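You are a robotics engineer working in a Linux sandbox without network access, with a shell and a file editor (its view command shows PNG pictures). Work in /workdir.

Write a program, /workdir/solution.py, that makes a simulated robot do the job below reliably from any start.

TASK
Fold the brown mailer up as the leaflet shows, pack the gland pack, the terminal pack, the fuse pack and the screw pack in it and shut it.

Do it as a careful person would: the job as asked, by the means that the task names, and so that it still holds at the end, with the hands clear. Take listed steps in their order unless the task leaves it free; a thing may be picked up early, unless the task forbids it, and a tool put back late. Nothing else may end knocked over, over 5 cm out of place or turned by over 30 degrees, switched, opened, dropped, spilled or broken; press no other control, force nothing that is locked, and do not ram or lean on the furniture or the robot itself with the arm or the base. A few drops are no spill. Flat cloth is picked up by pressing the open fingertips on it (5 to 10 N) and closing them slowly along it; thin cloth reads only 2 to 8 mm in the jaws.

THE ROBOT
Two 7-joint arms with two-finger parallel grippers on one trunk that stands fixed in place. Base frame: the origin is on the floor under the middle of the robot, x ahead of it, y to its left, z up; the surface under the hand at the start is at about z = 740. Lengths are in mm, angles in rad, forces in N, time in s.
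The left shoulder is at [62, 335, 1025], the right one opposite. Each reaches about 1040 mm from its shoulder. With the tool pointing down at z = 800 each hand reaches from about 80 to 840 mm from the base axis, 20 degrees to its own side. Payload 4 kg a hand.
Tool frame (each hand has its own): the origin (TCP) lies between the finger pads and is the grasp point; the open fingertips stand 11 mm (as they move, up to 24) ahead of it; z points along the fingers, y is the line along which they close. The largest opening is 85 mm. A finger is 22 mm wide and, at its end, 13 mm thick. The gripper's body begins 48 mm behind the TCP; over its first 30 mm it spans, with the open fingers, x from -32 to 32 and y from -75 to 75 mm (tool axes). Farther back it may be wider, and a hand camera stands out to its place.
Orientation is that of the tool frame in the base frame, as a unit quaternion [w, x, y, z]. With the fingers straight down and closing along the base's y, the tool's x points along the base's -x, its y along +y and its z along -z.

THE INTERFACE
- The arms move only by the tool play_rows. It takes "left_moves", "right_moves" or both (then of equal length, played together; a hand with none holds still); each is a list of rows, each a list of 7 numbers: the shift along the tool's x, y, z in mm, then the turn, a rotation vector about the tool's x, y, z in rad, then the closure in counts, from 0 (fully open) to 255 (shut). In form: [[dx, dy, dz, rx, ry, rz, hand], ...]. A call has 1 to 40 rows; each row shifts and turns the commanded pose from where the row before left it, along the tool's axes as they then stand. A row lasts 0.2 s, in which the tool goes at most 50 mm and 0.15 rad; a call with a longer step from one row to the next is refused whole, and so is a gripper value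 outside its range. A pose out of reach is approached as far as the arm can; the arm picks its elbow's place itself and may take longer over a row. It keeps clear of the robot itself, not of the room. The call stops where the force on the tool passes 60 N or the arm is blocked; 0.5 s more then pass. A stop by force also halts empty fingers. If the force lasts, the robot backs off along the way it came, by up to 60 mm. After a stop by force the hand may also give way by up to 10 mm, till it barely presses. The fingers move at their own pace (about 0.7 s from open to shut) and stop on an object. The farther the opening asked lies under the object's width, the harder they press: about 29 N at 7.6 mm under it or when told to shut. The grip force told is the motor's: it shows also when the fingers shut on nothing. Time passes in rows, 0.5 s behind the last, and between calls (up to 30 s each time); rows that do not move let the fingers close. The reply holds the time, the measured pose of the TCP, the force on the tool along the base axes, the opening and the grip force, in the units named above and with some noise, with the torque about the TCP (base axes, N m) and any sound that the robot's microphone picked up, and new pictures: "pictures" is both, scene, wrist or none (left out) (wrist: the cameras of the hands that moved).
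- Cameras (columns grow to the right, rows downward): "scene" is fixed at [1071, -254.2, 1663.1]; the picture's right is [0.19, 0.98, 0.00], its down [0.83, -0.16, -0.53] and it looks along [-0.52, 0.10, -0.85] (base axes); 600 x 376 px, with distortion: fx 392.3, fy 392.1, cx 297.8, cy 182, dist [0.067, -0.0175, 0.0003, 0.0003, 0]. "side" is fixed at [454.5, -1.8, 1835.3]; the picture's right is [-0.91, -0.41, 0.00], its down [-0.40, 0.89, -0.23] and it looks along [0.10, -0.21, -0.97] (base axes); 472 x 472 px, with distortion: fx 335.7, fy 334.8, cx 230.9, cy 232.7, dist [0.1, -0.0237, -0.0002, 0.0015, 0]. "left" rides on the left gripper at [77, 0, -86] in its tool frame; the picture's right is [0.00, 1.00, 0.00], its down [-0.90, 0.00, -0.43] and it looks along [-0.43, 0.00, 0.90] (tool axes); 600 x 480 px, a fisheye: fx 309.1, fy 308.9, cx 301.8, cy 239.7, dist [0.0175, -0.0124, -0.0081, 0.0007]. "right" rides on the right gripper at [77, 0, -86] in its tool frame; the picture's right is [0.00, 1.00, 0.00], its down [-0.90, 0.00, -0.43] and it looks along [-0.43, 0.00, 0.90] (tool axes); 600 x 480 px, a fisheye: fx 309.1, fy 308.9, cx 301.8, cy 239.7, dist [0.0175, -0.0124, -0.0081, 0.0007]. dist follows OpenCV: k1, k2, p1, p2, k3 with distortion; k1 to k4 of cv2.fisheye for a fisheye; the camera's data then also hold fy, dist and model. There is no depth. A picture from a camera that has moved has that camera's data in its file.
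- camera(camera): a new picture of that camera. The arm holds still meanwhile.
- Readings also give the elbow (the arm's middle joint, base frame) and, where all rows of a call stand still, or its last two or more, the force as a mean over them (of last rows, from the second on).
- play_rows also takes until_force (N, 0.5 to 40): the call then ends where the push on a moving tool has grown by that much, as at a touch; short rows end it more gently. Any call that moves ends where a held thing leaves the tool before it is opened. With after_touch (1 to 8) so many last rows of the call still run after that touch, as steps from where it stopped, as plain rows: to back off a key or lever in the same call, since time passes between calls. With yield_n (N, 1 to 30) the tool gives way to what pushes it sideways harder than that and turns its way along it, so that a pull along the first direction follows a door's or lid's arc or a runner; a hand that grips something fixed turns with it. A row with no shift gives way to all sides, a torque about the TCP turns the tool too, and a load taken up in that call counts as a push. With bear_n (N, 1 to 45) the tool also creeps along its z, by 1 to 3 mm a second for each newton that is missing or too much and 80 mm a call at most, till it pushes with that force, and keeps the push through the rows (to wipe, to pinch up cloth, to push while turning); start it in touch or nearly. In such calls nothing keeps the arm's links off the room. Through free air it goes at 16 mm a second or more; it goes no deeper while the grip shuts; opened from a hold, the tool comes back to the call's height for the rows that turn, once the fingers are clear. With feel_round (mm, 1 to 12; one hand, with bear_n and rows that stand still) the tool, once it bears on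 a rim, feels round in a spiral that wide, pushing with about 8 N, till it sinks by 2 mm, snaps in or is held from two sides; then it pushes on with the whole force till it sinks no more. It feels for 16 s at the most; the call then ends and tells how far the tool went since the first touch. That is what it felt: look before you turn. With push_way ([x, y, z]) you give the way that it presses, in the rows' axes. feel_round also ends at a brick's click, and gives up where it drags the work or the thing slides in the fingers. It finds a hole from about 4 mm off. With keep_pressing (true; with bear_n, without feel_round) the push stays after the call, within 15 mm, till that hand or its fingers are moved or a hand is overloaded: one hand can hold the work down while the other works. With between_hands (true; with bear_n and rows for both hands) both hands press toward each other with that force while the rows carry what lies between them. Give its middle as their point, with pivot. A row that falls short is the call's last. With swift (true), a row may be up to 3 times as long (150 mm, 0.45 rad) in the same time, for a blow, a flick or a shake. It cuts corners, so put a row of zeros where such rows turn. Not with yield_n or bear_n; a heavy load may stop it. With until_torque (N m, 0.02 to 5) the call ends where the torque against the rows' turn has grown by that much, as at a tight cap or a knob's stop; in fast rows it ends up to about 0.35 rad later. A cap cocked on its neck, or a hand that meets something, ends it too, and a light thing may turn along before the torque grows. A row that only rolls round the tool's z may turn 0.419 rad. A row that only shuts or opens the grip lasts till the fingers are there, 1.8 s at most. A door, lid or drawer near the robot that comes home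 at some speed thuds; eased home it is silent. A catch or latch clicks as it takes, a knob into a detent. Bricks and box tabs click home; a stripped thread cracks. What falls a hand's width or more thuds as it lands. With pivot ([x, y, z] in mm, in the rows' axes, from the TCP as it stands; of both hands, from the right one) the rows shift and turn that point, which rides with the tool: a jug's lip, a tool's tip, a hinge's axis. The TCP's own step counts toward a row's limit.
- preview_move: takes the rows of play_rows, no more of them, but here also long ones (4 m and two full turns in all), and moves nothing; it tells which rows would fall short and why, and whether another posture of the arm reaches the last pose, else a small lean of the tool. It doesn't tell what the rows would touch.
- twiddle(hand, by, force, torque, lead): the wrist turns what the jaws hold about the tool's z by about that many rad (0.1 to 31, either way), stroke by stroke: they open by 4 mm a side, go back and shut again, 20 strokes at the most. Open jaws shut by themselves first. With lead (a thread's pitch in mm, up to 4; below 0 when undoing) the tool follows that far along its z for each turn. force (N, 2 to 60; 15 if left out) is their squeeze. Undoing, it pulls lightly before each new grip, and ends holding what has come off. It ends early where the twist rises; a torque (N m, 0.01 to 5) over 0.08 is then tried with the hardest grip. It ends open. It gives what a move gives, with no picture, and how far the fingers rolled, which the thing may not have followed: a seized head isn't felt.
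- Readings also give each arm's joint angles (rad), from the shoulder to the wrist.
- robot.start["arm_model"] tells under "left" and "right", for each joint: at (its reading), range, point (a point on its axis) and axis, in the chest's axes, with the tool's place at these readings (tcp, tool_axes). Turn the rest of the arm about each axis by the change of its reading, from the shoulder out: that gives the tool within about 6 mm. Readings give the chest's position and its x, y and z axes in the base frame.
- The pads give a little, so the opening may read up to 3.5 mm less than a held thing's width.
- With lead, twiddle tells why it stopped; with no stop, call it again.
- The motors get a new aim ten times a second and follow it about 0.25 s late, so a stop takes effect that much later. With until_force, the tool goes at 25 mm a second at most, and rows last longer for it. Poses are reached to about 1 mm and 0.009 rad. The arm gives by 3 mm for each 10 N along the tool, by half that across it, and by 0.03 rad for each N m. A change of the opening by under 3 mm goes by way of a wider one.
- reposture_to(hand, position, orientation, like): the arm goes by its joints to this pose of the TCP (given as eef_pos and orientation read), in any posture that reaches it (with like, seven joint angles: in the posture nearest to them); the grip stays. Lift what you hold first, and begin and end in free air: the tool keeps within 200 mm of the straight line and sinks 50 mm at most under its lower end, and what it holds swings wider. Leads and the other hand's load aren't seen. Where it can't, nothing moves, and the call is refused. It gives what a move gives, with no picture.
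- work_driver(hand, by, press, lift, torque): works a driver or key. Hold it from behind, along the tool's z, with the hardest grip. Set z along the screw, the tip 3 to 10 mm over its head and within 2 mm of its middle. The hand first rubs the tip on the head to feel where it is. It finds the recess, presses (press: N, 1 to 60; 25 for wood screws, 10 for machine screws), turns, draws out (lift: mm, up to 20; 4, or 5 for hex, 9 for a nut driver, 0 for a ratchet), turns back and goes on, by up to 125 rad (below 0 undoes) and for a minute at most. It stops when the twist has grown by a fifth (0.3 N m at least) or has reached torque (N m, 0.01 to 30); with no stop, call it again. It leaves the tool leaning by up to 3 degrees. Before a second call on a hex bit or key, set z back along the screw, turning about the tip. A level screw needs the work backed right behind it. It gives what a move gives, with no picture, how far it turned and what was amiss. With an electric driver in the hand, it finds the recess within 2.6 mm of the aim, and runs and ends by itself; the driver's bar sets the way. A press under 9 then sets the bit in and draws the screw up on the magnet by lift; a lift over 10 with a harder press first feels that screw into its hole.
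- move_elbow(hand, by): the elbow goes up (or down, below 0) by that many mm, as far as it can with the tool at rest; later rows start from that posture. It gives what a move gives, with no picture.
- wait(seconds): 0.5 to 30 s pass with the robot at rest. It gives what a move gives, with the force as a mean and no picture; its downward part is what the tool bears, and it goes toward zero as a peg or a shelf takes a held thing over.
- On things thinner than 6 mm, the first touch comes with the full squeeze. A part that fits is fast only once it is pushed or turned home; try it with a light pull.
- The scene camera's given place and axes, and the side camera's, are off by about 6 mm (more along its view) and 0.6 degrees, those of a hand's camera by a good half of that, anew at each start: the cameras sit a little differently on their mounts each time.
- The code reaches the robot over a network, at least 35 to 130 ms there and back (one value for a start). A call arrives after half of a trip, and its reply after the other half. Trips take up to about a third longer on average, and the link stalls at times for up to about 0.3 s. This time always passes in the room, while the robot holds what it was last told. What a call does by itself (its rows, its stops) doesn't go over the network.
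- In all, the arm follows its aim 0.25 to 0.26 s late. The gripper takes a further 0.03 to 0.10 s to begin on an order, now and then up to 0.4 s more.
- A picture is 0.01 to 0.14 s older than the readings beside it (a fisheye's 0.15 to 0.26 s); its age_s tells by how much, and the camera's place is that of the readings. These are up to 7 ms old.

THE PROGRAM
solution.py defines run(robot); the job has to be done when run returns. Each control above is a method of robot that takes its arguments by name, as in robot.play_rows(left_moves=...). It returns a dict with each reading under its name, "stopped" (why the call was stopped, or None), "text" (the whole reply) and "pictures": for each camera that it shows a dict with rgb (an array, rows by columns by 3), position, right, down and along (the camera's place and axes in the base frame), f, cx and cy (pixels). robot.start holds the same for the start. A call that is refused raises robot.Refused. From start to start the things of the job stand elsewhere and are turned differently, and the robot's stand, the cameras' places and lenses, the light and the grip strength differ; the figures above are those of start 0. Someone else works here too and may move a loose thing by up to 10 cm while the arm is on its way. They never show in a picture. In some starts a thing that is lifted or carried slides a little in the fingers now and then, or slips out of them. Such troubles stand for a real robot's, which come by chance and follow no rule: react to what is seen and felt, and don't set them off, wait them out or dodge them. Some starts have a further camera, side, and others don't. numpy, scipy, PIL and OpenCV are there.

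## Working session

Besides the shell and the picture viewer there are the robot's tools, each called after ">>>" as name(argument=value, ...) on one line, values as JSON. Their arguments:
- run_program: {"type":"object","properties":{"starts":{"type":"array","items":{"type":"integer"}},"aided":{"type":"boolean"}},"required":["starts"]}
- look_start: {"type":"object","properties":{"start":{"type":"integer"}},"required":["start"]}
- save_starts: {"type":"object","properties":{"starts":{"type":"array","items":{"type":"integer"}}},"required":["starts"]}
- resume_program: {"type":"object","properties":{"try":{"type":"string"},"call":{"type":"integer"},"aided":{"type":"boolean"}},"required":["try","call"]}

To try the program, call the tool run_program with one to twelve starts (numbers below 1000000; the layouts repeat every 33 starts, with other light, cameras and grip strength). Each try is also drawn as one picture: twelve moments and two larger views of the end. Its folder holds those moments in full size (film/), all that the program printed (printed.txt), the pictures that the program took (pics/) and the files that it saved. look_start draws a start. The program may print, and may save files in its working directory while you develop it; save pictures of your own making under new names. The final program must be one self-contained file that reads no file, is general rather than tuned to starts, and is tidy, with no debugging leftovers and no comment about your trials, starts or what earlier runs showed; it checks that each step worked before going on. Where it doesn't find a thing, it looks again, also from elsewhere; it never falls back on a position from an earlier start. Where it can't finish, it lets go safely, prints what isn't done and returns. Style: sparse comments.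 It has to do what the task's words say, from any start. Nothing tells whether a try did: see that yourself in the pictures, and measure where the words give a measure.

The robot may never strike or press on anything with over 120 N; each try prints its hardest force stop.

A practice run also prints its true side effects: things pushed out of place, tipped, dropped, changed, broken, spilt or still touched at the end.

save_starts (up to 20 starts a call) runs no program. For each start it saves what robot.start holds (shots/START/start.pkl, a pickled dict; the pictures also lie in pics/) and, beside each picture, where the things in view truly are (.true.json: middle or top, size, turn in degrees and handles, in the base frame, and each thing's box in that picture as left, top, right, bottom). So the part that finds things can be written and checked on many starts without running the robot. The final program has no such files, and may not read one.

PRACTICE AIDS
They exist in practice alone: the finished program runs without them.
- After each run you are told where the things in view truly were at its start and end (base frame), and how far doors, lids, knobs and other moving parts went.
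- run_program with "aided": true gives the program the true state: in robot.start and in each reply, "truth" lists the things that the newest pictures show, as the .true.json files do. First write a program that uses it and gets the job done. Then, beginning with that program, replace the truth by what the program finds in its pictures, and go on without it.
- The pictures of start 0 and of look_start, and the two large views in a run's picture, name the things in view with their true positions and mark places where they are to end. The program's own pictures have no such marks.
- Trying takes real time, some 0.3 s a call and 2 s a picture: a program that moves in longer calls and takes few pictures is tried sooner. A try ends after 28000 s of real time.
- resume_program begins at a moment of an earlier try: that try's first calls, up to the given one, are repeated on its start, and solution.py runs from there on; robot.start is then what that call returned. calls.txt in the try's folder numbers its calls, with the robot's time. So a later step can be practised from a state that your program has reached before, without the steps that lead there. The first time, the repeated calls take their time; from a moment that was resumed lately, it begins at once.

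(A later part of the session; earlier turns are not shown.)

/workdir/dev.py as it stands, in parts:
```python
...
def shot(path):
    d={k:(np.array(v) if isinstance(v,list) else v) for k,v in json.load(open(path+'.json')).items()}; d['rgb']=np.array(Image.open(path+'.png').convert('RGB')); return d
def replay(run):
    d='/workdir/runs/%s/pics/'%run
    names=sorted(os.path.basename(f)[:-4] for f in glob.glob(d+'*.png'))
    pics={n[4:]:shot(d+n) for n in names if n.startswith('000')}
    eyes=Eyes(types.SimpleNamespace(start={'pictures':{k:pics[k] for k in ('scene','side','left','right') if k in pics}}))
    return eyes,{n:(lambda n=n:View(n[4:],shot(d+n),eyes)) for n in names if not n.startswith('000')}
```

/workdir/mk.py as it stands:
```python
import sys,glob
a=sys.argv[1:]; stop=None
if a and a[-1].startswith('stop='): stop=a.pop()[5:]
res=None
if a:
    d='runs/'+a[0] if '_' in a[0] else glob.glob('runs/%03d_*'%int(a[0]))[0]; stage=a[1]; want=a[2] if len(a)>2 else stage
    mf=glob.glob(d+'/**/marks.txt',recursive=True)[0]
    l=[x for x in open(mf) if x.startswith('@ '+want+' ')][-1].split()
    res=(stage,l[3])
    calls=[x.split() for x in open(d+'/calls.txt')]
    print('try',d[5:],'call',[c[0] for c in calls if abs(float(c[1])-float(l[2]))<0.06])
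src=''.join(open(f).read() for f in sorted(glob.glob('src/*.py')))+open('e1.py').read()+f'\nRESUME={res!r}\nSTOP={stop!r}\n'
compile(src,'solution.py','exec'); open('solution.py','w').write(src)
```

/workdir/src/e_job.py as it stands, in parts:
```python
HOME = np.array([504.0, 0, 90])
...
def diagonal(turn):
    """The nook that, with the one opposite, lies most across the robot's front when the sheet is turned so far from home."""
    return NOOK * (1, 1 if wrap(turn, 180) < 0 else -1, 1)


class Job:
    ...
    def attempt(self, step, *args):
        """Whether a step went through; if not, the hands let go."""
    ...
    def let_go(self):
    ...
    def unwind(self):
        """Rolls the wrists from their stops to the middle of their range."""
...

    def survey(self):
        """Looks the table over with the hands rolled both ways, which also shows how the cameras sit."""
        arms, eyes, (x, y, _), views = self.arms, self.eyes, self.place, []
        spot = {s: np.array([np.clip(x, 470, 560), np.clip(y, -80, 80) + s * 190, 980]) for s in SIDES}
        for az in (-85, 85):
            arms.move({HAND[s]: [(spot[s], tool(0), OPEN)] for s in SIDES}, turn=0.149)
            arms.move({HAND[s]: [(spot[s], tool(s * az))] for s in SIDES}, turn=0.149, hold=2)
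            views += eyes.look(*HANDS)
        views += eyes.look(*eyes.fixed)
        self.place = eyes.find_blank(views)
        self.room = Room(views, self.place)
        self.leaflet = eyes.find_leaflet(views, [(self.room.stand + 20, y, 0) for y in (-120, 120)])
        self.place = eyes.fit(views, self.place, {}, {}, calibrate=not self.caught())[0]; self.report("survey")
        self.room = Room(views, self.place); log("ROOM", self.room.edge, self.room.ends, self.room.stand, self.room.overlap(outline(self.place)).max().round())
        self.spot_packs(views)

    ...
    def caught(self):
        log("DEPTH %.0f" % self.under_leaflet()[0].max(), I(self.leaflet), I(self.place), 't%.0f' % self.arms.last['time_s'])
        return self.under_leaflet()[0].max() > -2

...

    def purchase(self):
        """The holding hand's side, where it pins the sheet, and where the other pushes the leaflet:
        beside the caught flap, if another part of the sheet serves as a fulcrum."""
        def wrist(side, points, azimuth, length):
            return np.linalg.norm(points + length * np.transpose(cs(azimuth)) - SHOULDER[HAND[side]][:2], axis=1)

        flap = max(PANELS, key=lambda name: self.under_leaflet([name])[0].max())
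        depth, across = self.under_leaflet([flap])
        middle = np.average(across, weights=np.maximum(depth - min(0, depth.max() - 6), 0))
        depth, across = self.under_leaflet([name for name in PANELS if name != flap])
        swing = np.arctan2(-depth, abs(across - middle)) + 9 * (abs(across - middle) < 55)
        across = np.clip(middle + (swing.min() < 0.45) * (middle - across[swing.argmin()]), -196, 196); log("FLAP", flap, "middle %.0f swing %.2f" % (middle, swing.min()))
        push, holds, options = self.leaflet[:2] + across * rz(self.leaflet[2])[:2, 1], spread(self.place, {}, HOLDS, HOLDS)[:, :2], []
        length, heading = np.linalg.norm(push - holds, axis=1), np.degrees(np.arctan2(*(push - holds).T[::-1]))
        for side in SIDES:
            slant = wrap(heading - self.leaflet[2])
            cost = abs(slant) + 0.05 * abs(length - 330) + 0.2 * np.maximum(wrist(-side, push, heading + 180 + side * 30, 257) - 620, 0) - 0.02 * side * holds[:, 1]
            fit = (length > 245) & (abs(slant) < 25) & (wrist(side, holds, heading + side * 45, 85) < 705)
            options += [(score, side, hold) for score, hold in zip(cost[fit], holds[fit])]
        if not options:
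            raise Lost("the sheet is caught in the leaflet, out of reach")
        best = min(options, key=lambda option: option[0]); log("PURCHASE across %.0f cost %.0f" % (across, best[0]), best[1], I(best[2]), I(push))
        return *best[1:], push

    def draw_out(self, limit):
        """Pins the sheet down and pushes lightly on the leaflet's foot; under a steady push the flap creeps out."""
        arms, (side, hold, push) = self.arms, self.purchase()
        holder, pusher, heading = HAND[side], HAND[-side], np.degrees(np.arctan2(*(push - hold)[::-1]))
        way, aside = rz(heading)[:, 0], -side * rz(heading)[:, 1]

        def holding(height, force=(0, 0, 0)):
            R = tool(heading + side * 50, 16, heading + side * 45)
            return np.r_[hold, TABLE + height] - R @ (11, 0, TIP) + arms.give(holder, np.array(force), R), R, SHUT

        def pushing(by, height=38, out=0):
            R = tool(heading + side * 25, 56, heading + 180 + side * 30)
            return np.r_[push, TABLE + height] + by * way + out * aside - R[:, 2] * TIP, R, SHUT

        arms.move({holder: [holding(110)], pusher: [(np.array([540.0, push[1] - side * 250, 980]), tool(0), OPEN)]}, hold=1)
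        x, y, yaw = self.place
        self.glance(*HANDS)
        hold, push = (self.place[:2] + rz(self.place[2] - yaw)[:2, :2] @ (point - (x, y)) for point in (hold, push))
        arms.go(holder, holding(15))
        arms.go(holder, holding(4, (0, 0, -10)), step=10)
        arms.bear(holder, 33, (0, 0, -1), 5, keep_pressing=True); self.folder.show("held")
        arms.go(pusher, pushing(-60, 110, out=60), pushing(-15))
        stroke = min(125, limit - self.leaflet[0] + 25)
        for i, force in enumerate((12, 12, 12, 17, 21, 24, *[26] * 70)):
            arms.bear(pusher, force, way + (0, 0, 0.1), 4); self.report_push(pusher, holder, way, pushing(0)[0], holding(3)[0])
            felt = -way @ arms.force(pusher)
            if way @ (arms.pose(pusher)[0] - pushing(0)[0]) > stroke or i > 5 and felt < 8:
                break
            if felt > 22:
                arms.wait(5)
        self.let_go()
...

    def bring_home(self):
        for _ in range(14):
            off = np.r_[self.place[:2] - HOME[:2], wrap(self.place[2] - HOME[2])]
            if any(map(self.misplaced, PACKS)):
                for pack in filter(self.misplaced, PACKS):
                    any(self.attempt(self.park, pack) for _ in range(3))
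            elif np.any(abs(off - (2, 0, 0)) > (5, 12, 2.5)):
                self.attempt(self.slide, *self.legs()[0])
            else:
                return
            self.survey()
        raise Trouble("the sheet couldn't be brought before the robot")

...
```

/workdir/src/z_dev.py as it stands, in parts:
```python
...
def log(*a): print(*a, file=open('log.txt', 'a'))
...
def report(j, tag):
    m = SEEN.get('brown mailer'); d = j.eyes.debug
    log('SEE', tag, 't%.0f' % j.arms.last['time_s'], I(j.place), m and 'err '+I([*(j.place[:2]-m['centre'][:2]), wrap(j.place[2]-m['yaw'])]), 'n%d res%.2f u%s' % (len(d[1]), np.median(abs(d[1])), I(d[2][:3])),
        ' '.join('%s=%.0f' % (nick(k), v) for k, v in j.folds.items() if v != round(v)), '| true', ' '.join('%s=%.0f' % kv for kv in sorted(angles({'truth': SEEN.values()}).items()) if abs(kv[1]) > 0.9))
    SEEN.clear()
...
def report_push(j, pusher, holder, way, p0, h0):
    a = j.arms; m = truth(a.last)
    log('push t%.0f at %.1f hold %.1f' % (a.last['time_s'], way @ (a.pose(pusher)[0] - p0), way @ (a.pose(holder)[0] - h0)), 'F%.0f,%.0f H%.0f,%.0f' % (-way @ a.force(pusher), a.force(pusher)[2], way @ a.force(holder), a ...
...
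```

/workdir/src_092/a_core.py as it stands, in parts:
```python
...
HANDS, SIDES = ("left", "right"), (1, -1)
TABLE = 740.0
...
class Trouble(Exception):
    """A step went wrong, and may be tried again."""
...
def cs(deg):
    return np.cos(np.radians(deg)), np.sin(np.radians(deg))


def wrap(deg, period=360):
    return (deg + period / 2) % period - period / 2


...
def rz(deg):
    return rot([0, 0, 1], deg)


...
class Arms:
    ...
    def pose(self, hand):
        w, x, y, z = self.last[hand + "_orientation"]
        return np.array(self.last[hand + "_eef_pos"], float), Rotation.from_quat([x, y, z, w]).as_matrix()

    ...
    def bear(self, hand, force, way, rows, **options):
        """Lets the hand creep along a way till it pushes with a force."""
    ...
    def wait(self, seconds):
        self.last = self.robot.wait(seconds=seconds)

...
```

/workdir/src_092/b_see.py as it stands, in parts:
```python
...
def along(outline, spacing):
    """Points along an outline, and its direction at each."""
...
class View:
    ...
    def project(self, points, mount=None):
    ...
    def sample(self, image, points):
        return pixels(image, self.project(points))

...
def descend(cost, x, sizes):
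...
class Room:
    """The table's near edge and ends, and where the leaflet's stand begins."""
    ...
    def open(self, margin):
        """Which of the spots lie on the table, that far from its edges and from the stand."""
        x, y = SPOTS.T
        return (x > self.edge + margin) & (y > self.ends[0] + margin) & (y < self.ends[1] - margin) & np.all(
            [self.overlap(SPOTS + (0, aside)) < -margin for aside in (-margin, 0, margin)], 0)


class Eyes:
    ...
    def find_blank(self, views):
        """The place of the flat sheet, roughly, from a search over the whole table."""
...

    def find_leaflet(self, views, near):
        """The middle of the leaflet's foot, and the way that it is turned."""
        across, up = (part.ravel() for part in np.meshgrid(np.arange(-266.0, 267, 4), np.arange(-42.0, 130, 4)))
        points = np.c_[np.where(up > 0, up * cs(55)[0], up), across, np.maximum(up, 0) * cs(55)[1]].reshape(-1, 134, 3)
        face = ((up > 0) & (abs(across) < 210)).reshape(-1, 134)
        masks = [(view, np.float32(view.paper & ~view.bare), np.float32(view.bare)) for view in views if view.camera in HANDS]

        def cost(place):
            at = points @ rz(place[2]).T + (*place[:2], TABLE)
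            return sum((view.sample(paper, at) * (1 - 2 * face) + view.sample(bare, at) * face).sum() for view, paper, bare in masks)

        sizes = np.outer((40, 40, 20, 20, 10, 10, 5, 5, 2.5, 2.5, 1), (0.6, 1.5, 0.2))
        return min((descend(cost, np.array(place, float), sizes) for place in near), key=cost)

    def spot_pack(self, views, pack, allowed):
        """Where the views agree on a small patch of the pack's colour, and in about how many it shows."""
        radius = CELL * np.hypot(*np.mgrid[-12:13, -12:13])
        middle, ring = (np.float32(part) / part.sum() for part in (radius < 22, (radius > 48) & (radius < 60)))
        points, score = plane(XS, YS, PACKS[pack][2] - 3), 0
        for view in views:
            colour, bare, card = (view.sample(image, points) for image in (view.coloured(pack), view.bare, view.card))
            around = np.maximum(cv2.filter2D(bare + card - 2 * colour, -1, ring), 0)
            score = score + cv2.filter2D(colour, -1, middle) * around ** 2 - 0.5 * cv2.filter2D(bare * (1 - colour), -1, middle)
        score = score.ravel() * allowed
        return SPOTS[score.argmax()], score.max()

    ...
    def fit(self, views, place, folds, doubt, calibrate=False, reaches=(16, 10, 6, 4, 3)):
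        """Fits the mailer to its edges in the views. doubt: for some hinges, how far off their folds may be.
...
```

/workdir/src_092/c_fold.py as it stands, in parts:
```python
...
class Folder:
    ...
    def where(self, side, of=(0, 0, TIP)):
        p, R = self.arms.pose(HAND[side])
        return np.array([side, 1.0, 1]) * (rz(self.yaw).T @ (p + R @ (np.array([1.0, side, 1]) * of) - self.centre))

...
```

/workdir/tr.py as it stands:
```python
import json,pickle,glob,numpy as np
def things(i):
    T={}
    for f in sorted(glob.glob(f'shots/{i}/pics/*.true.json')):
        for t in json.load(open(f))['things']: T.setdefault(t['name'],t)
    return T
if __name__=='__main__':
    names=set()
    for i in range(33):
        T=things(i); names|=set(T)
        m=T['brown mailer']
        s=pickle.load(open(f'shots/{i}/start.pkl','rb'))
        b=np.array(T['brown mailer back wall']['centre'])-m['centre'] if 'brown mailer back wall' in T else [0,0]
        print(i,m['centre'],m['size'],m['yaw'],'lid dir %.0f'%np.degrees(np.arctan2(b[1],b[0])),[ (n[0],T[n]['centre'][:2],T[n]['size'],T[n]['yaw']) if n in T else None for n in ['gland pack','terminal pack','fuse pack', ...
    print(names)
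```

```bash
cd /workdir && cat t21.py dev.py | head -70; ls runs/094_start23 runs/094_start23/pics | head -40; nproc
```

```text
from dev import *
LAY={1:((780.5,-18.8,9),(593.8,-136.5,14.8)),2:((809.4,81,0),(554.3,-39.9,314.7)),6:((857.6,54,7.5),(584.2,87.7,241.6)),17:((797.4,22.5,8.7),(531.7,5.5,307.7)),
23:((758,-118,-14),(518.3,-53.5,287.8)),27:((787,-90,1.7),(542.7,-57.5,270.4)),28:((806.6,13.5,9.8),(581.8,-214.4,247.7)),30:((855,-33.8,-5.2),(579.6,-106,252.5))}
W=np.full((760,1400,3),255,np.uint8)
for i,(k,(l,b)) in enumerate(LAY.items()):
    o=np.array([(i%4)*350+175,(i//4)*380+60]); Q=rz(l[2])[:2,:2]
    P=lambda p:np.int32(((np.asarray(p)-l[:2])@Q)[:,::-1]*(-.58,-.58)+o)
    for n,(R,p) in frames(np.array(b),{}).items():
        cv2.polylines(W,[P((np.c_[PANELS[n][3],np.zeros(len(PANELS[n][3]))]@R.T+p)[:,:2])],True,(150,90,0),1,cv2.LINE_AA)
    cv2.polylines(W,[P(np.array([(0,-210),(0,210),(90,210),(90,-210)])@Q.T+l[:2])],True,(0,0,255),1)
    cv2.putText(W,str(k),tuple(o+(-170,-30)),0,.7,(0,0,0),2)
Image.fromarray(W).save('/tmp/a.png')
import glob,pickle,numpy as np,types
exec(''.join(open(f).read() for f in sorted(glob.glob('/workdir/src/[a-x]*.py'))))
from tr import things
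from PIL import Image
np.set_printoptions(suppress=True,precision=2,linewidth=200)
def start(i):
    return types.SimpleNamespace(start=pickle.load(open(f'/workdir/shots/{i}/start.pkl','rb')))
def overlay(view,place,folds,found=None,k=2):
    im=cv2.resize(view.shot['rgb'],None,fx=k,fy=k,interpolation=cv2.INTER_CUBIC)
    for n,(R,p) in frames(place,folds).items():
        for a in view.project(RIMS[n][0]@R.T+p): cv2.circle(im,tuple(np.int32((a+.5)*k-.5)),1,(0,0,255),-1)
    if found:
        F=frames(place,folds)
        for n,pts,nor,off in found:
            at=view.project(pts@F[n][0].T+F[n][1]); e=at+nor*(off-(at*nor).sum(1))[:,None]
            for a in e: cv2.circle(im,tuple(np.int32((a+.5)*k-.5)),1,(255,0,0),-1)
    return im
import json,os
def shot(path):
    d={k:(np.array(v) if isinstance(v,list) else v) for k,v in json.load(open(path+'.json')).items()}; d['rgb']=np.array(Image.open(path+'.png').convert('RGB')); return d
def replay(run):
    d='/workdir/runs/%s/pics/'%run
    names=sorted(os.path.basename(f)[:-4] for f in glob.glob(d+'*.png'))
    pics={n[4:]:shot(d+n) for n in names if n.startswith('000')}
    eyes=Eyes(types.SimpleNamespace(start={'pictures':{k:pics[k] for k in ('scene','side','left','right') if k in pics}}))
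    return eyes,{n:(lambda n=n:View(n[4:],shot(d+n),eyes)) for n in names if not n.startswith('000')}
runs/094_start23:
calls.txt
film
film.png
joints.txt
log.txt
marks.txt
pics
printed.txt
solution.py

runs/094_start23/pics:
000_left.json
000_left.png
000_right.json
000_right.png
000_scene.json
000_scene.png
000_side.json
000_side.png
008_left.json
008_left.png
009_right.json
009_right.png
013_left.json
013_left.png
014_right.json
014_right.png
015_scene.json
015_scene.png
016_side.json
016_side.png
019_scene.json
019_scene.png
020_side.json
020_side.png
021_left.json
021_left.png
022_right.json
022_right.png
2
```

```bash
cd /workdir && python3 t21.py && ls runs/094_start23/pics/*.png | xargs -n1 basename | tr '\n' ' '; ls -d runs/09*
```

```text
000_left.png 000_right.png 000_scene.png 000_side.png 008_left.png 009_right.png 013_left.png 014_right.png 015_scene.png 016_side.png 019_scene.png 020_side.png 021_left.png 022_right.png 083_left.png 084_right.png 087_left.png 088_right.png 089_scene.png 090_side.png 096_scene.png 097_side.png 098_left.png 099_right.png 103_left.png 104_right.png 108_left.png 109_right.png 110_scene.png 111_side.png 117_scene.png 118_side.png 119_left.png 120_right.png 128_left.png 129_right.png 133_left.png 134_right.png 135_scene.png 136_side.png 142_scene.png 143_side.png 144_left.png 145_right.png 149_left.png 150_right.png 154_left.png 155_right.png 156_scene.png 157_side.png 163_scene.png 164_side.png 165_left.png 166_right.png 174_left.png 175_right.png 178_left.png 179_right.png 180_scene.png 181_side.png 183_scene.png 184_side.png 185_left.png 186_right.png 210_left.png 211_right.png 214_left.png 215_right.png 216_scene.png 217_side.png 219_scene.png 220_side.png 221_left.png 222_right.png 241_left.png 242_right.png 246_left.png 247_right.png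 248_scene.png 249_side.png 251_scene.png 252_side.png 253_left.png 254_right.png 275_left.png 276_right.png 279_left.png 280_right.png 281_scene.png 282_side.png 284_scene.png 285_side.png 286_left.png 287_right.png 306_left.png 307_right.png 310_left.png 311_right.png 312_scene.png 313_side.png runs/090_start1
runs/090_start27
runs/090_start28
runs/090_start6
runs/091_start103
runs/091_start106
runs/091_start110
runs/091_start111
runs/091_start113
runs/091_start117
runs/091_start119
runs/091_start121
runs/091_start124
runs/092_start23
runs/092_start27
runs/092_start28
runs/092_start30
runs/092_start6
runs/093_start1
runs/093_start23
runs/093_start27
runs/093_start28
runs/093_start6
runs/094_start17
runs/094_start2
runs/094_start23
runs/094_start30
runs/094_start6
```

View /tmp/a.png

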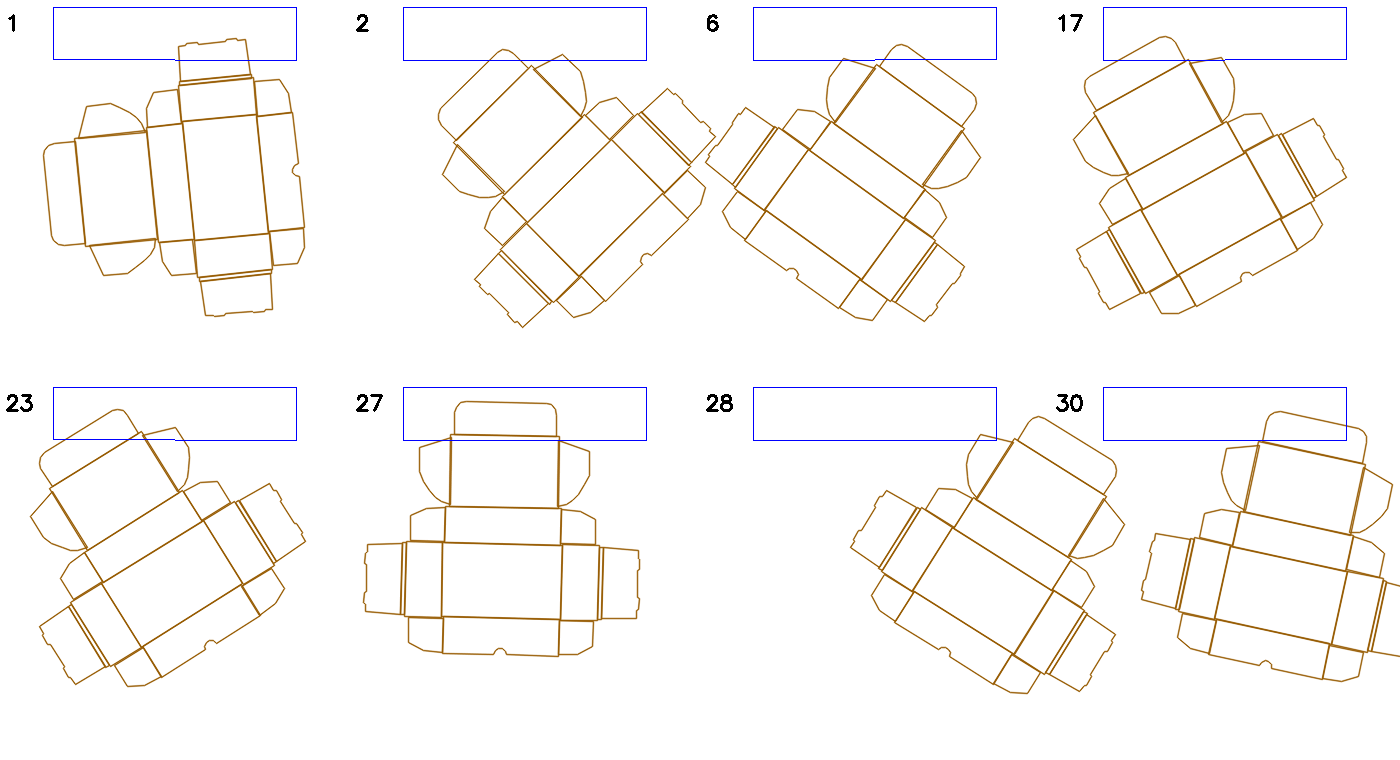

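```bash
cd /workdir && cp -r src src_094 && python3 - <<'E'
import re
s=open('src/b_see.py').read()
old=s[s.index('    def find_leaflet'):s.index('    def spot_pack')]
new='''    def find_leaflet(self, views, stand):
        """The middle of the leaflet's foot, and the way that it is turned."""
        across, up = np.meshgrid(np.arange(-266.0, 267, 4), np.arange(-42.0, 130, 4))
        points = np.stack([np.where(up > 0, up * cs(55)[0], up), across, np.maximum(up, 0) * cs(55)[1]], -1)
        face = (up > 0) & (abs(across) < 210)
        masks = [(view, np.float32(view.paper & ~view.bare), np.float32(view.bare)) for view in views if view.camera in HANDS]

        def cost(place, every=1):
            at, on = points[::every, ::every] @ rz(place[2]).T + (*place[:2], TABLE), face[::every, ::every]
            return sum((view.sample(paper, at) * (1 - 2 * on) + view.sample(bare, at) * on).sum() for view, paper, bare in masks)

        tries = np.array([(stand + 15 + 3 * abs(yaw), y, yaw) for y in range(-300, 301, 100) for yaw in range(-45, 46, 15)], float)
        sizes = np.outer((40, 40, 40, 20, 20, 10, 10, 5, 5, 2.5, 2.5, 1), (0.6, 1.5, 0.2))
        rough = [descend(lambda place: cost(place, 3), place, sizes[:7]) for place in sorted(tries, key=lambda place: cost(place, 5))[:4]]
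        return descend(cost, min(rough, key=cost), sizes[5:])

'''
open('src/b_see.py','w').write(s.replace(old,new))
E
cat > t22.py <<'E'
from dev import *
import sys,time,re
for run in sys.argv[1:]:
    eyes,V=replay(run); names=list(V)
    logs=[l.strip() for l in open(f'runs/{run}/log.txt') if l.startswith('DEPTH')]
    seen={}; [seen.setdefault(l.split()[-1] if l.split()[-1][0]=='t' else l,l) for l in logs]; logs=list(seen.values())
    idx=[i for i in range(len(names)-3) if [n[4:] for n in names[i:i+4]]==['left','right','left','right'] and int(names[i+2][:3])-int(names[i][:3])<7 and int(names[i+1][:3])-int(names[i][:3])==1]
    print('==',run)
    for k,i in enumerate(idx[:len(logs)]):
        vs=[V[n]() for n in names[i:i+6] if n in names[i:i+4] or n[4:] in eyes.fixed]
        out=[]
        for views in (vs,vs[2:]):
            place=eyes.find_blank(views); room=Room(views,place); t=time.time(); l=eyes.find_leaflet(views,room.stand)
            out.append('%d %s %.1fs'%(room.stand,l.round(1),time.time()-t))
        print(names[i+2],logs[k][:38],'|',*out)
E
python3 t22.py 094_start23 094_start30 094_start17 093_start28 091_start103 091_start106 091_start110 091_start111 2>&1 | cut -c1-170
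```

```text
== 094_start23
013_left DEPTH 50 (761.4 -112.5 -13.8) (518.0 - | 715 [ 754. -125.  -12.] 1.5s 710 [ 756.5 -115.   -14.7] 0.9s
087_left DEPTH 109 (956.9 -298.5 16.2) (698.0 - | 930 [1029.9 -294.8   44.3] 1.3s 930 [1034.4 -298.5   44.2] 0.8s
103_left DEPTH 145 (1034.0 -251.2 31.2) (758.0  | 890 [ 974.6 -221.   -23.8] 1.4s 890 [ 973.1 -221.   -23.2] 0.9s
108_left DEPTH 118 (826.4 -291.0 1.8) (626.0 -1 | 930 [1062.6 -305.2   43.5] 1.4s 930 [1064.1 -305.2   43.2] 0.6s
133_left DEPTH 32 (1042.1 -135.0 -31.2) (716.0  | 765 [ 840.  -203.8  -22. ] 1.3s 765 [ 868.5 -200.   -30.2] 0.7s
149_left DEPTH 59 (754.6 -165.0 -7.2) (512.0 -3 | 860 [ 937.1 -273.8  -18. ] 1.3s 865 [ 947.5 -271.5  -22.2] 0.7s
154_left DEPTH 126 (700.6 -155.2 -1.5) (518.0 - | 930 [1063.5 -300.    64.8] 1.4s 930 [1063.5 -300.    64.8] 0.7s
178_left DEPTH 30 (733.6 -99.8 -11.2) (470.0 36 | 665 [ 755.  -118.8  -26.8] 1.3s 660 [ 752.4 -107.5  -28.7] 0.8s
214_left DEPTH 125 (707.1 -95.2 27.0) (434.0 60 | 635 [ 765.5 -100.   -40.3] 1.3s 635 [ 764.6 -100.   -40. ] 0.9s
246_left DEPTH 20 (695.4 -125.2 -7.8) (428.0 84 | 620 [728.9 -43.8 -35.2] 1.4s 610 [729.1 -30.  -37.3] 0.7s
== 094_start30
013_left DEPTH 52 (855.0 -33.8 -5.2) (584.0 -10 | 850 [854.5 -35.2  -5.2] 1.3s 850 [854.5 -42.2  -4.8] 0.7s
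108_left DEPTH 42 (899.0 -22.5 4.7) (632.0 -96. | 885 [899.4 -22.5   4.7] 1.3s 885 [904.5 -28.5   5.3] 0.6s
132_left DEPTH 39 (866.0 -18.8 4.5) (596.0 -102 | 855 [867.  -23.5   4.3] 1.3s 855 [869.1 -28.5   3.8] 0.7s
177_left DEPTH 24 (983.5 -16.5 -10.2) (692.0 0. | 950 [983.  -17.5 -10.2] 1.5s 950 [1044.5 -300.    43.5] 0.7s
192_left DEPTH 18 (1001.0 12.8 -21.7) (704.0 66 | 920 [995.6   9.  -26.2] 1.2s 925 [998.5   7.5 -29.2] 0.6s
196_left DEPTH 21 (985.4 -30.0 -28.2) (716.0 84 | 930 [999.9   9.  -21.7] 1.2s 925 [1131.1 -300.    44. ] 0.6s
221_left DEPTH 34 (994.6 -28.5 -31.2) (782.0 13 | 900 [987.6 -30.  -29. ] 1.3s 900 [1046.1 -130.    44.2] 0.7s
236_left DEPTH 86 (944.1 -30.0 -8.0) (812.0 156 | 895 [1045.6 -300.    57.5] 1.2s 895 [1050.4 -296.2   60. ] 0.7s
240_left DEPTH 131 (923.1 -45.0 4.3) (836.0 174 | 905 [996.5 -30.  -33. ] 1.3s 905 [1025.9 -100.    47.8] 0.7s
261_left DEPTH 134 (935.9 -37.5 2.0) (854.0 180 | 910 [1005.4  -30.   -35.5] 1.3s 910 [1045.6 -100.    49. ] 0.7s
== 094_start17
013_left DEPTH 43 (793.5 22.5 9.0) (530.0 12.0  | 775 [793.9  23.5   8.5] 1.3s 775 [793.   26.2   8.5] 0.8s
074_left DEPTH 19 (825.0 37.5 -10.2) (572.0 6.0 | 805 [828.1  39.  -11.2] 1.3s 805 [829.9  27.8 -10.5] 0.7s
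099_left DEPTH 10 (802.9 31.5 -15.0) (542.0 -6. | 770 [817.1  18.8  -0.2] 1.2s 770 [804.5  16.5 -13.5] 0.7s
140_left DEPTH -113 (952.5 -18.8 -9.5) (578.0 - | 895 [877.   -7.5   1. ] 1.1s 895 [875.5  -9.    1.7] 1.0s
== 093_start28
013_left DEPTH 10 (806.6 13.5 9.8) (584.0 -216. | 780 [808.5   5.2   9.8] 1.2s 780 [815.4  -5.2   9.7] 0.6s
103_left DEPTH 29 (819.5 9.8 13.0) (626.0 -210. | 780 [819.9   7.5  13. ] 1.2s 780 [826.5   1.2  13. ] 0.7s
180_left DEPTH 25 (838.9 9.0 15.7) (650.0 -216. | 785 [838.4   9.   15.8] 1.7s 785 [844.1   0.   15. ] 0.8s
212_left DEPTH 38 (863.0 30.0 16.3) (692.0 -204 | 810 [862.5  22.5  17. ] 1.2s 810 [870.9  15.   15.5] 0.7s
== 091_start103
013_left DEPTH -60 (825.4 -150.0 6.0) (446.0 -1 | 815 [ 825.5 -148.8    5.8] 1.5s 810 [ 824.1 -133.5    5.2] 0.8s
055_left DEPTH -59 (825.4 -150.0 6.0) (447.7 -1 | 815 [ 825.5 -145.     5.5] 1.5s 810 [ 822.6 -138.8    5.8] 0.9s
081_left DEPTH -63 (827.9 -147.8 5.8) (446.0 -1 | 815 [ 823.4 -139.     4.2] 1.4s 810 [ 822. -139.    5.] 0.8s
106_left DEPTH -67 (823.1 -141.0 4.2) (506.0 0. | 815 [ 823.4 -139.     4.2] 1.7s 810 [ 822.6 -138.8    5.2] 0.6s
== 091_start106
013_left DEPTH -119 (967.5 52.5 -0.2) (608.0 54 | 970 [967.9  49.8  -0.3] 1.2s 970 [969.1  57.2   1. ] 1.0s
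085_left DEPTH -117 (967.5 52.5 -0.2) (610.5 53 | 970 [966.4  52.8   0.2] 2.6s 965 [967.4  60.2   0.5] 1.1s
110_left DEPTH -119 (967.5 47.2 1.5) (608.0 54. | 970 [968.5  42.8  -0.5] 1.4s 970 [968.5  39.   -0.2] 0.8s
135_left DEPTH -130 (969.1 39.0 0.5) (602.0 0.0 | 970 [1026.1  203.8  -21.7] 1.3s 960 [970.5 173.8  -0.8] 0.6s
== 091_start110
013_left DEPTH -97 (746.4 -157.5 -11.5) (350.0  | 730 [ 744.1 -158.5  -10.5] 1.3s 730 [ 751.9 -143.8  -10.7] 0.7s
085_left DEPTH -94 (746.4 -157.5 -11.5) (352.0  | 730 [ 745.9 -157.8  -11.8] 1.3s 730 [ 752.5 -143.8  -10.8] 0.7s
110_left DEPTH -95 (745.0 -157.5 -10.7) (350.0  | 730 [ 744.4 -158.8  -10.5] 1.3s 730 [ 752.5 -143.8  -10.8] 0.7s
135_left DEPTH -83 (745.0 -157.5 -10.8) (446.0  | 730 [ 744.4 -158.8  -11.7] 1.2s 730 [ 750.1 -146.   -10.5] 0.7s
== 091_start111
013_left DEPTH -116 (813.5 -47.2 -1.0) (386.0 6 | 825 [ 911.1 -143.8   49. ] 1.4s 825 [813.  -39.8  -1.2] 0.9s
055_left DEPTH -114 (813.5 -47.2 -1.0) (387.0 5 | 825 [849.   98.5 -29. ] 1.3s 825 [813.  -39.8  -1. ] 0.7s
081_left DEPTH -116 (812.6 -47.2 -1.5) (386.0 6 | 825 [901.5  88.8 -33. ] 1.2s 825 [900.6  87.5 -31.8] 0.8s
106_left DEPTH -67 (811.4 -48.8 -1.5) (506.0 0. | 825 [ 941.4 -170.    60.8] 1.4s 825 [892.5  75.  -31. ] 0.7s
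```

```bash
cd /workdir && python3 - <<'E'
s=open('src/b_see.py').read()
old=s[s.index('    def find_leaflet'):s.index('    def spot_pack')]
new='''    def find_leaflet(self, views, stand):
        """The middle of the leaflet's foot, and the way that it is turned."""
        up, across, _ = along([(0, -210), (323, -210), (323, 210), (0, 210)], 25)[0].T
        rim = np.c_[up * cs(55)[0], across, up * cs(55)[1]]
        gains = [(view, cv2.pyrDown(np.float32(view.paper & ~view.bare) - view.bare - 0.1)) for view in views if view.camera in HANDS]

        def cost(place):
            at = rim @ rz(place[2]).T + (*place[:2], TABLE)
            return -sum(gain[cv2.fillPoly(np.zeros(gain.shape, np.uint8), [np.int32(view.project(at) * 8)], 1, shift=4) > 0].sum() for view, gain in gains)

        tries = np.array([(stand + 15 + 3 * abs(yaw), y, yaw) for y in range(-300, 301, 150) for yaw in (-36, -18, 0, 18, 36)], float)
        sizes = np.outer((40, 40, 40, 20, 20, 20, 10, 10, 10, 5, 5, 5, 2.5, 2.5, 1), (0.6, 1.5, 0.2))
        return min((descend(cost, place, sizes) for place in sorted(tries, key=cost)[:3]), key=cost)

'''
open('src/b_see.py','w').write(s.replace(old,new))
s=open('t22.py').read()
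s=s.replace("print(names[i+2]","""rim=np.array([(u*cs(55)[0],a,u*cs(55)[1]) for u,a,_ in along([(0, -210), (323, -210), (323, 210), (0, 210)], 8)[0]])@rz(l[2]).T+(*l[:2],TABLE)
        for v in vs[2:3]:
            im=v.shot['rgb'].copy(); im[v.paper&~v.bare]=(255,255,120); cv2.polylines(im,[np.int32(v.project(rim))],True,(255,0,0),2); ims.append(cv2.resize(im,(300,240),interpolation=cv2.INTER_AREA))
        print(names[i+2]""").replace("for run in","ims=[]\nfor run in")
s+="ims+=[ims[0]*0]*(-len(ims)%6); Image.fromarray(np.vstack([np.hstack(ims[i:i+6]) for i in range(0,len(ims),6)])).save('/tmp/a.png')\n"
open('t22.py','w').write(s)
E
python3 t22.py 094_start23 094_start30 094_start17 091_start106 091_start111 2>&1 | cut -c1-170
```

```text
== 094_start23
013_left DEPTH 50 (761.4 -112.5 -13.8) (518.0 - | 715 [ 751.  -127.5  -13. ] 0.4s 710 [ 751.1 -127.5  -12.8] 0.6s
087_left DEPTH 109 (956.9 -298.5 16.2) (698.0 - | 930 [ 938.1 -195.   -26.8] 0.6s 930 [ 942. -195.  -25.] 0.3s
103_left DEPTH 145 (1034.0 -251.2 31.2) (758.0  | 890 [ 996.5 -222.8  -29.8] 0.6s 890 [ 977. -285.    7.] 0.5s
108_left DEPTH 118 (826.4 -291.0 1.8) (626.0 -1 | 930 [ 995.4 -221.2  -31.8] 0.7s 930 [ 985.5 -225.   -32. ] 0.3s
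133_left DEPTH 32 (1042.1 -135.0 -31.2) (716.0  | 765 [ 856.5 -202.5  -29.5] 1.0s 765 [ 867.9 -202.5  -30. ] 0.5s
149_left DEPTH 59 (754.6 -165.0 -7.2) (512.0 -3 | 860 [ 966.5 -270.   -29.2] 0.3s 865 [ 962.5 -272.2  -26.2] 0.4s
154_left DEPTH 126 (700.6 -155.2 -1.5) (518.0 - | 930 [ 963.6 -268.5  -28. ] 0.6s 930 [ 964.5 -266.2  -30. ] 0.3s
178_left DEPTH 30 (733.6 -99.8 -11.2) (470.0 36 | 665 [ 754.1 -122.2  -28.5] 0.7s 660 [ 747.9 -112.5  -28. ] 0.3s
214_left DEPTH 125 (707.1 -95.2 27.0) (434.0 60 | 635 [ 765.5 -102.8  -42.5] 0.6s 635 [758.  -97.5 -41. ] 0.4s
246_left DEPTH 20 (695.4 -125.2 -7.8) (428.0 84 | 620 [734. -45. -38.] 0.9s 610 [727.6 -32.2 -37.5] 0.4s
== 094_start30
013_left DEPTH 52 (855.0 -33.8 -5.2) (584.0 -10 | 850 [854.5 -33.8  -6.3] 0.4s 850 [857.5 -41.2  -4.5] 0.2s
108_left DEPTH 42 (899.0 -22.5 4.7) (632.0 -96. | 885 [901.5 -17.2   4.3] 0.6s 885 [901.5 -22.5   3. ] 0.3s
132_left DEPTH 39 (866.0 -18.8 4.5) (596.0 -102 | 855 [868.5 -18.8   3.5] 0.4s 855 [868.5 -22.5   2.5] 0.3s
177_left DEPTH 24 (983.5 -16.5 -10.2) (692.0 0. | 950 [984.5 -13.5  -9.2] 0.4s 950 [989.6 -15.  -11.2] 0.3s
192_left DEPTH 18 (1001.0 12.8 -21.7) (704.0 66 | 920 [1007.     7.5  -28. ] 0.4s 925 [1022.5    0.   -38.2] 0.2s
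196_left DEPTH 21 (985.4 -30.0 -28.2) (716.0 84 | 930 [1005.     7.5  -23.2] 0.6s 925 [1009.    9.  -22.] 0.4s
221_left DEPTH 34 (994.6 -28.5 -31.2) (782.0 13 | 900 [993.6 -28.5 -28.7] 0.7s 900 [994.5 -33.8 -27.5] 0.5s
236_left DEPTH 86 (944.1 -30.0 -8.0) (812.0 156 | 895 [1006.6  -28.5  -36.2] 0.7s 895 [970.6  -3.8 -39. ] 0.4s
240_left DEPTH 131 (923.1 -45.0 4.3) (836.0 174 | 905 [1006.4  -28.5  -32.8] 0.7s 905 [1007.6  -30.   -31.2] 0.4s
261_left DEPTH 134 (935.9 -37.5 2.0) (854.0 180 | 910 [1012.9  -26.2  -35.8] 0.7s 910 [1019.5  -26.2  -34. ] 0.4s
== 094_start17
013_left DEPTH 43 (793.5 22.5 9.0) (530.0 12.0  | 775 [799.   26.2   6.5] 1.6s 775 [793.   22.5   8. ] 0.4s
074_left DEPTH 19 (825.0 37.5 -10.2) (572.0 6.0 | 805 [831.1  39.  -10. ] 0.8s 805 [832.6  30.  -10. ] 0.3s
099_left DEPTH 10 (802.9 31.5 -15.0) (542.0 -6. | 770 [806.   36.  -13.8] 0.8s 770 [806.9  22.5 -13. ] 0.4s
140_left DEPTH -113 (952.5 -18.8 -9.5) (578.0 - | 895 [882.1  -7.5   1. ] 0.5s 895 [880. -15.   0.] 0.3s
== 091_start106
013_left DEPTH -119 (967.5 52.5 -0.2) (608.0 54 | 970 [971.5  45.   -1. ] 0.6s 970 [970.   46.5   0.8] 0.2s
085_left DEPTH -117 (967.5 52.5 -0.2) (610.5 53 | 970 [971.5  45.   -0.5] 0.5s 965 [970.4  52.5   0. ] 0.3s
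110_left DEPTH -119 (967.5 47.2 1.5) (608.0 54. | 970 [971.5  45.   -1. ] 0.6s 970 [969.4  45.   -0.5] 0.3s
135_left DEPTH -130 (969.1 39.0 0.5) (602.0 0.0 | 970 [972.4  45.    0. ] 0.5s 960 [969.9  45.    0.8] 0.3s
== 091_start111
013_left DEPTH -116 (813.5 -47.2 -1.0) (386.0 6 | 825 [815.4 -52.5  -1.5] 0.6s 825 [813.9 -45.   -0.5] 0.3s
055_left DEPTH -114 (813.5 -47.2 -1.0) (387.0 5 | 825 [816.6 -52.5  -1. ] 0.6s 825 [814.5 -43.5  -1. ] 0.2s
081_left DEPTH -116 (812.6 -47.2 -1.5) (386.0 6 | 825 [815.4 -52.5  -1. ] 0.3s 825 [813. -45.   0.] 0.3s
106_left DEPTH -67 (811.4 -48.8 -1.5) (506.0 0. | 825 [816.  -52.5  -1.3] 0.6s 825 [813.  -45.   -1.8] 0.4s
```

View /tmp/a.png

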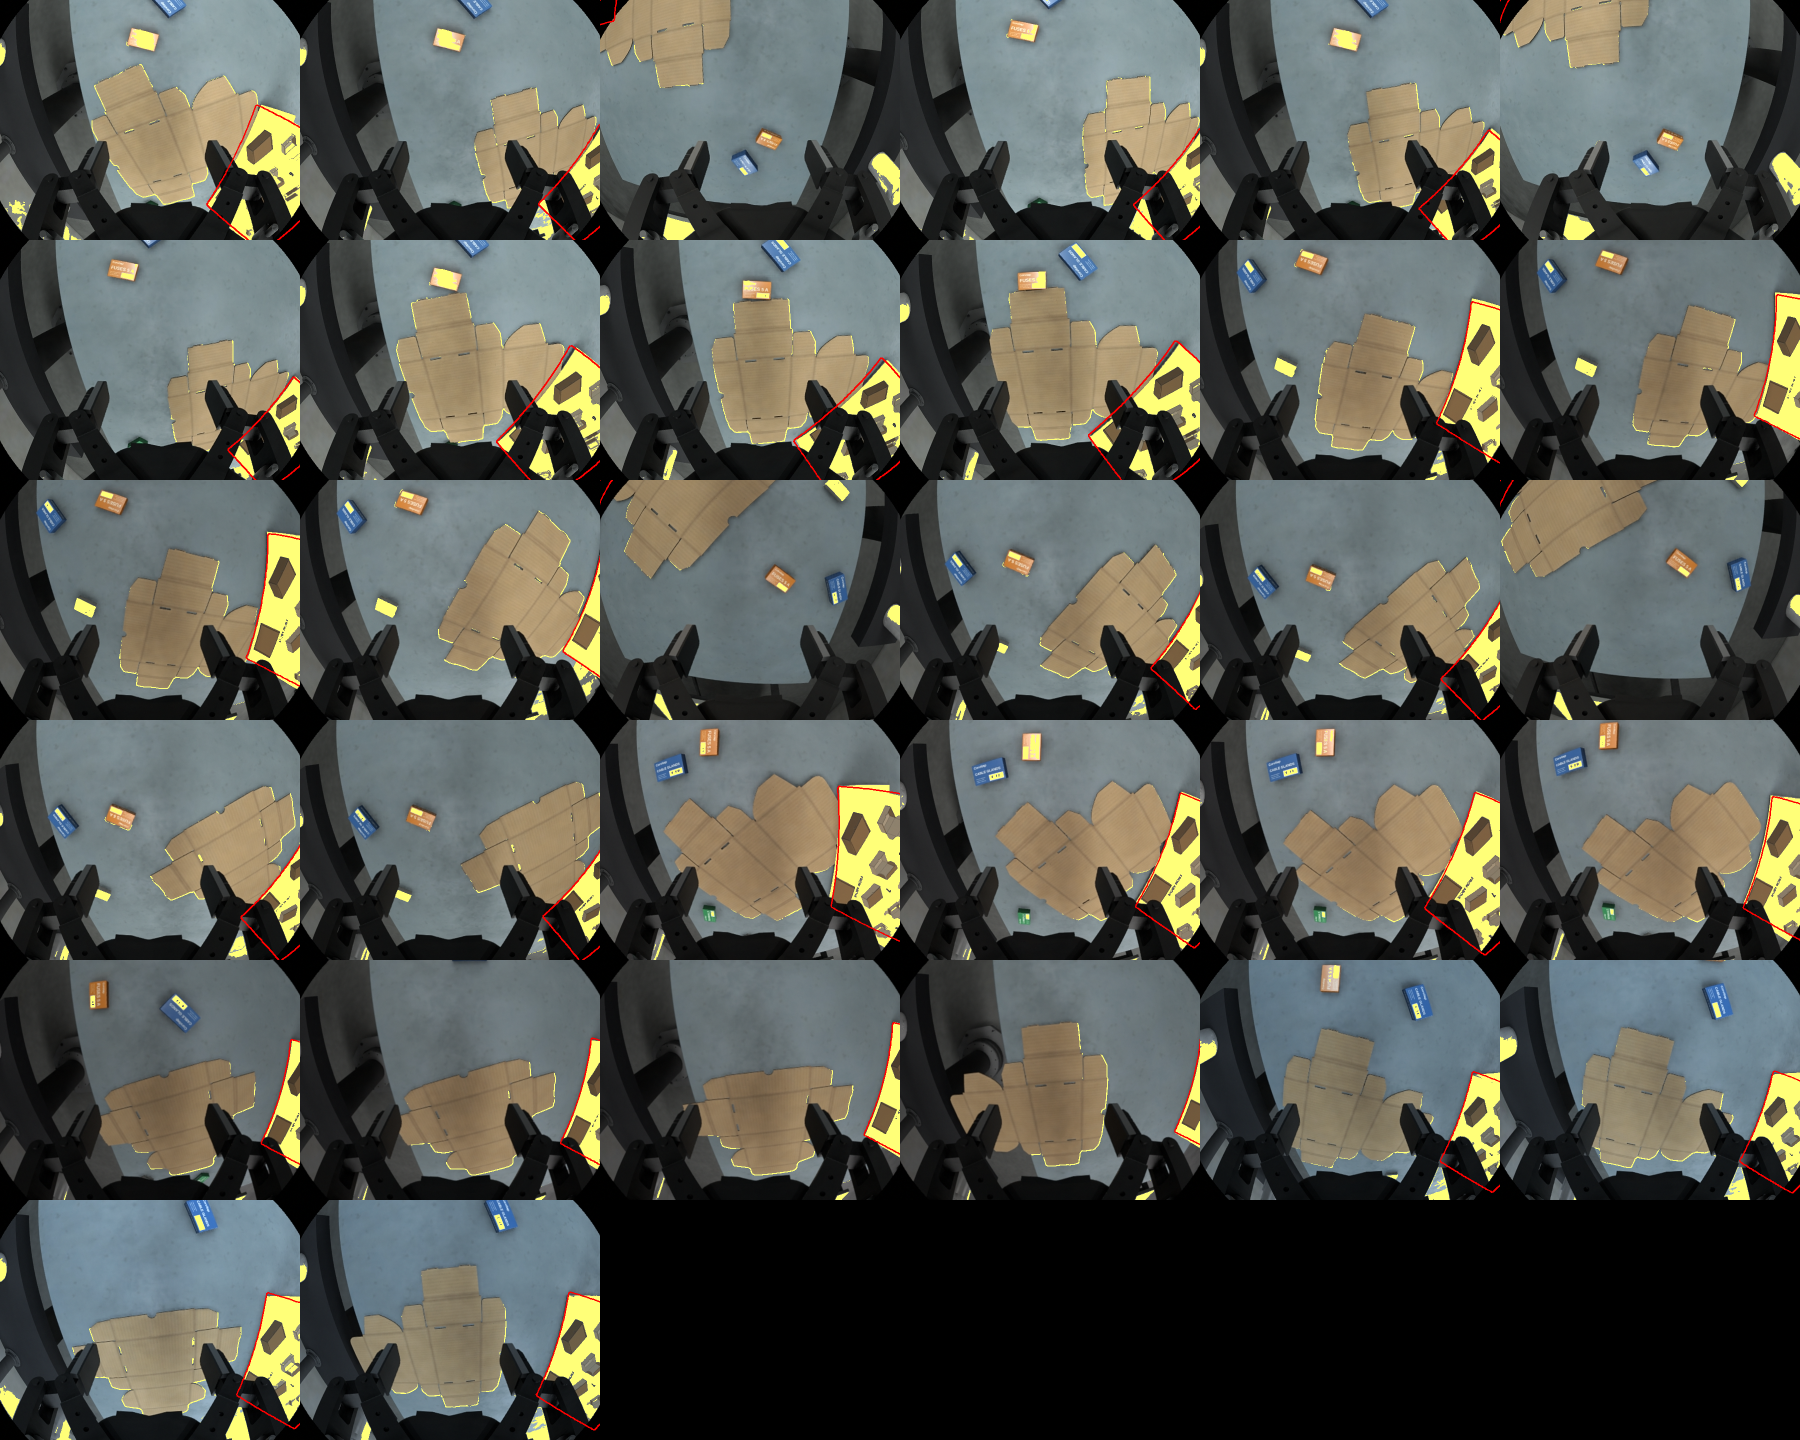

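```bash
cd /workdir && python3 - <<'E'
s=open('src/e_job.py').read()
s=s.replace('''    def survey(self):
        """Looks the table over with the hands rolled both ways, which also shows how the cameras sit."""
        arms, eyes, (x, y, _), views = self.arms, self.eyes, self.place, []
        spot = {s: np.array([np.clip(x, 470, 560), np.clip(y, -80, 80) + s * 190, 980]) for s in SIDES}
        for az in (-85, 85):
''','''    def survey(self, rolls=(-85, 85)):
        """Looks the table over; with the hands rolled both ways, that also shows how the cameras sit."""
        arms, eyes, (x, y, _), views = self.arms, self.eyes, self.place, []
        spot = {s: np.array([np.clip(x, 470, 560), np.clip(y, -80, 80) + s * 190, 980]) for s in SIDES}
        for az in rolls:
''')
s=s.replace('''        self.leaflet = eyes.find_leaflet(views, [(self.room.stand + 20, y, 0) for y in (-120, 120)])
        self.place = eyes.fit(views, self.place, {}, {}, calibrate=not self.caught())[0]; self.report("survey")
''','''        self.leaflet = eyes.find_leaflet(views, self.room.stand)
        self.place = eyes.fit(views, self.place, {}, {}, calibrate=len(rolls) > 1 and not self.caught())[0]; self.report("survey")
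''')
s=s.replace('''    def purchase(self):
        """The holding hand's side, where it pins the sheet, and where the other pushes the leaflet:
        beside the caught flap, if another part of the sheet serves as a fulcrum."""''','''    def purchase(self, lever):
        """The holding hand's side, where it pins the sheet, and where the other pushes the leaflet:
        at the caught flap, or beside it so that another part of the sheet serves as a fulcrum."""''')
s=s.replace("middle + (swing.min() < 0.45) * (middle","middle + lever * (swing.min() < 0.45) * (middle")
s=s.replace("def draw_out(self, limit):","def draw_out(self, limit, lever):").replace("self.arms, self.purchase()","self.arms, self.purchase(lever)")
old=s[s.index("        stroke = min(125"):s.index("    def bring_home")]
new='''        stroke, gone = min(140, limit - self.leaflet[0] + 25), []
        for force in (12, 12, 12, 17, 21, 24, *[26] * 70):
            arms.bear(pusher, force, way + (0, 0, 0.1), 4); self.report_push(pusher, holder, way, pushing(0)[0], holding(3)[0])
            gone.append(way @ (arms.pose(pusher)[0] - pushing(0)[0]))
            felt = -way @ arms.force(pusher)
            if gone[-1] > stroke or len(gone) > 6 and felt < 8 or len(gone) > 20 and gone[-1] - gone[-13] < 5:
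                break
            if felt > 22:
                arms.wait(5)
        self.let_go()

    def free_sheet(self):
        self.unwind()
        self.survey()
        if not self.caught():
            return
        start, limit = self.place, self.leaflet[0] + 100
        for lever in (0, 0, 1, 0, 1, 0):
            if self.place[0] > start[0] + 35:
                self.attempt(self.slide, diagonal(wrap(self.place[2] - HOME[2])), [self.place, np.r_[start[:2], self.place[2]]])
                self.survey([85])
            if self.caught() and self.leaflet[0] < limit - 15:
                self.attempt(self.draw_out, limit, lever)
                self.survey([85])
            if not self.caught():
                self.survey()
            if not self.caught():
                return
        raise Trouble("the sheet is stuck fast under the leaflet")

'''
s=s.replace(old,new)
open('src/e_job.py','w').write(s)
E
python3 mk.py
```

```text
(no output)
```

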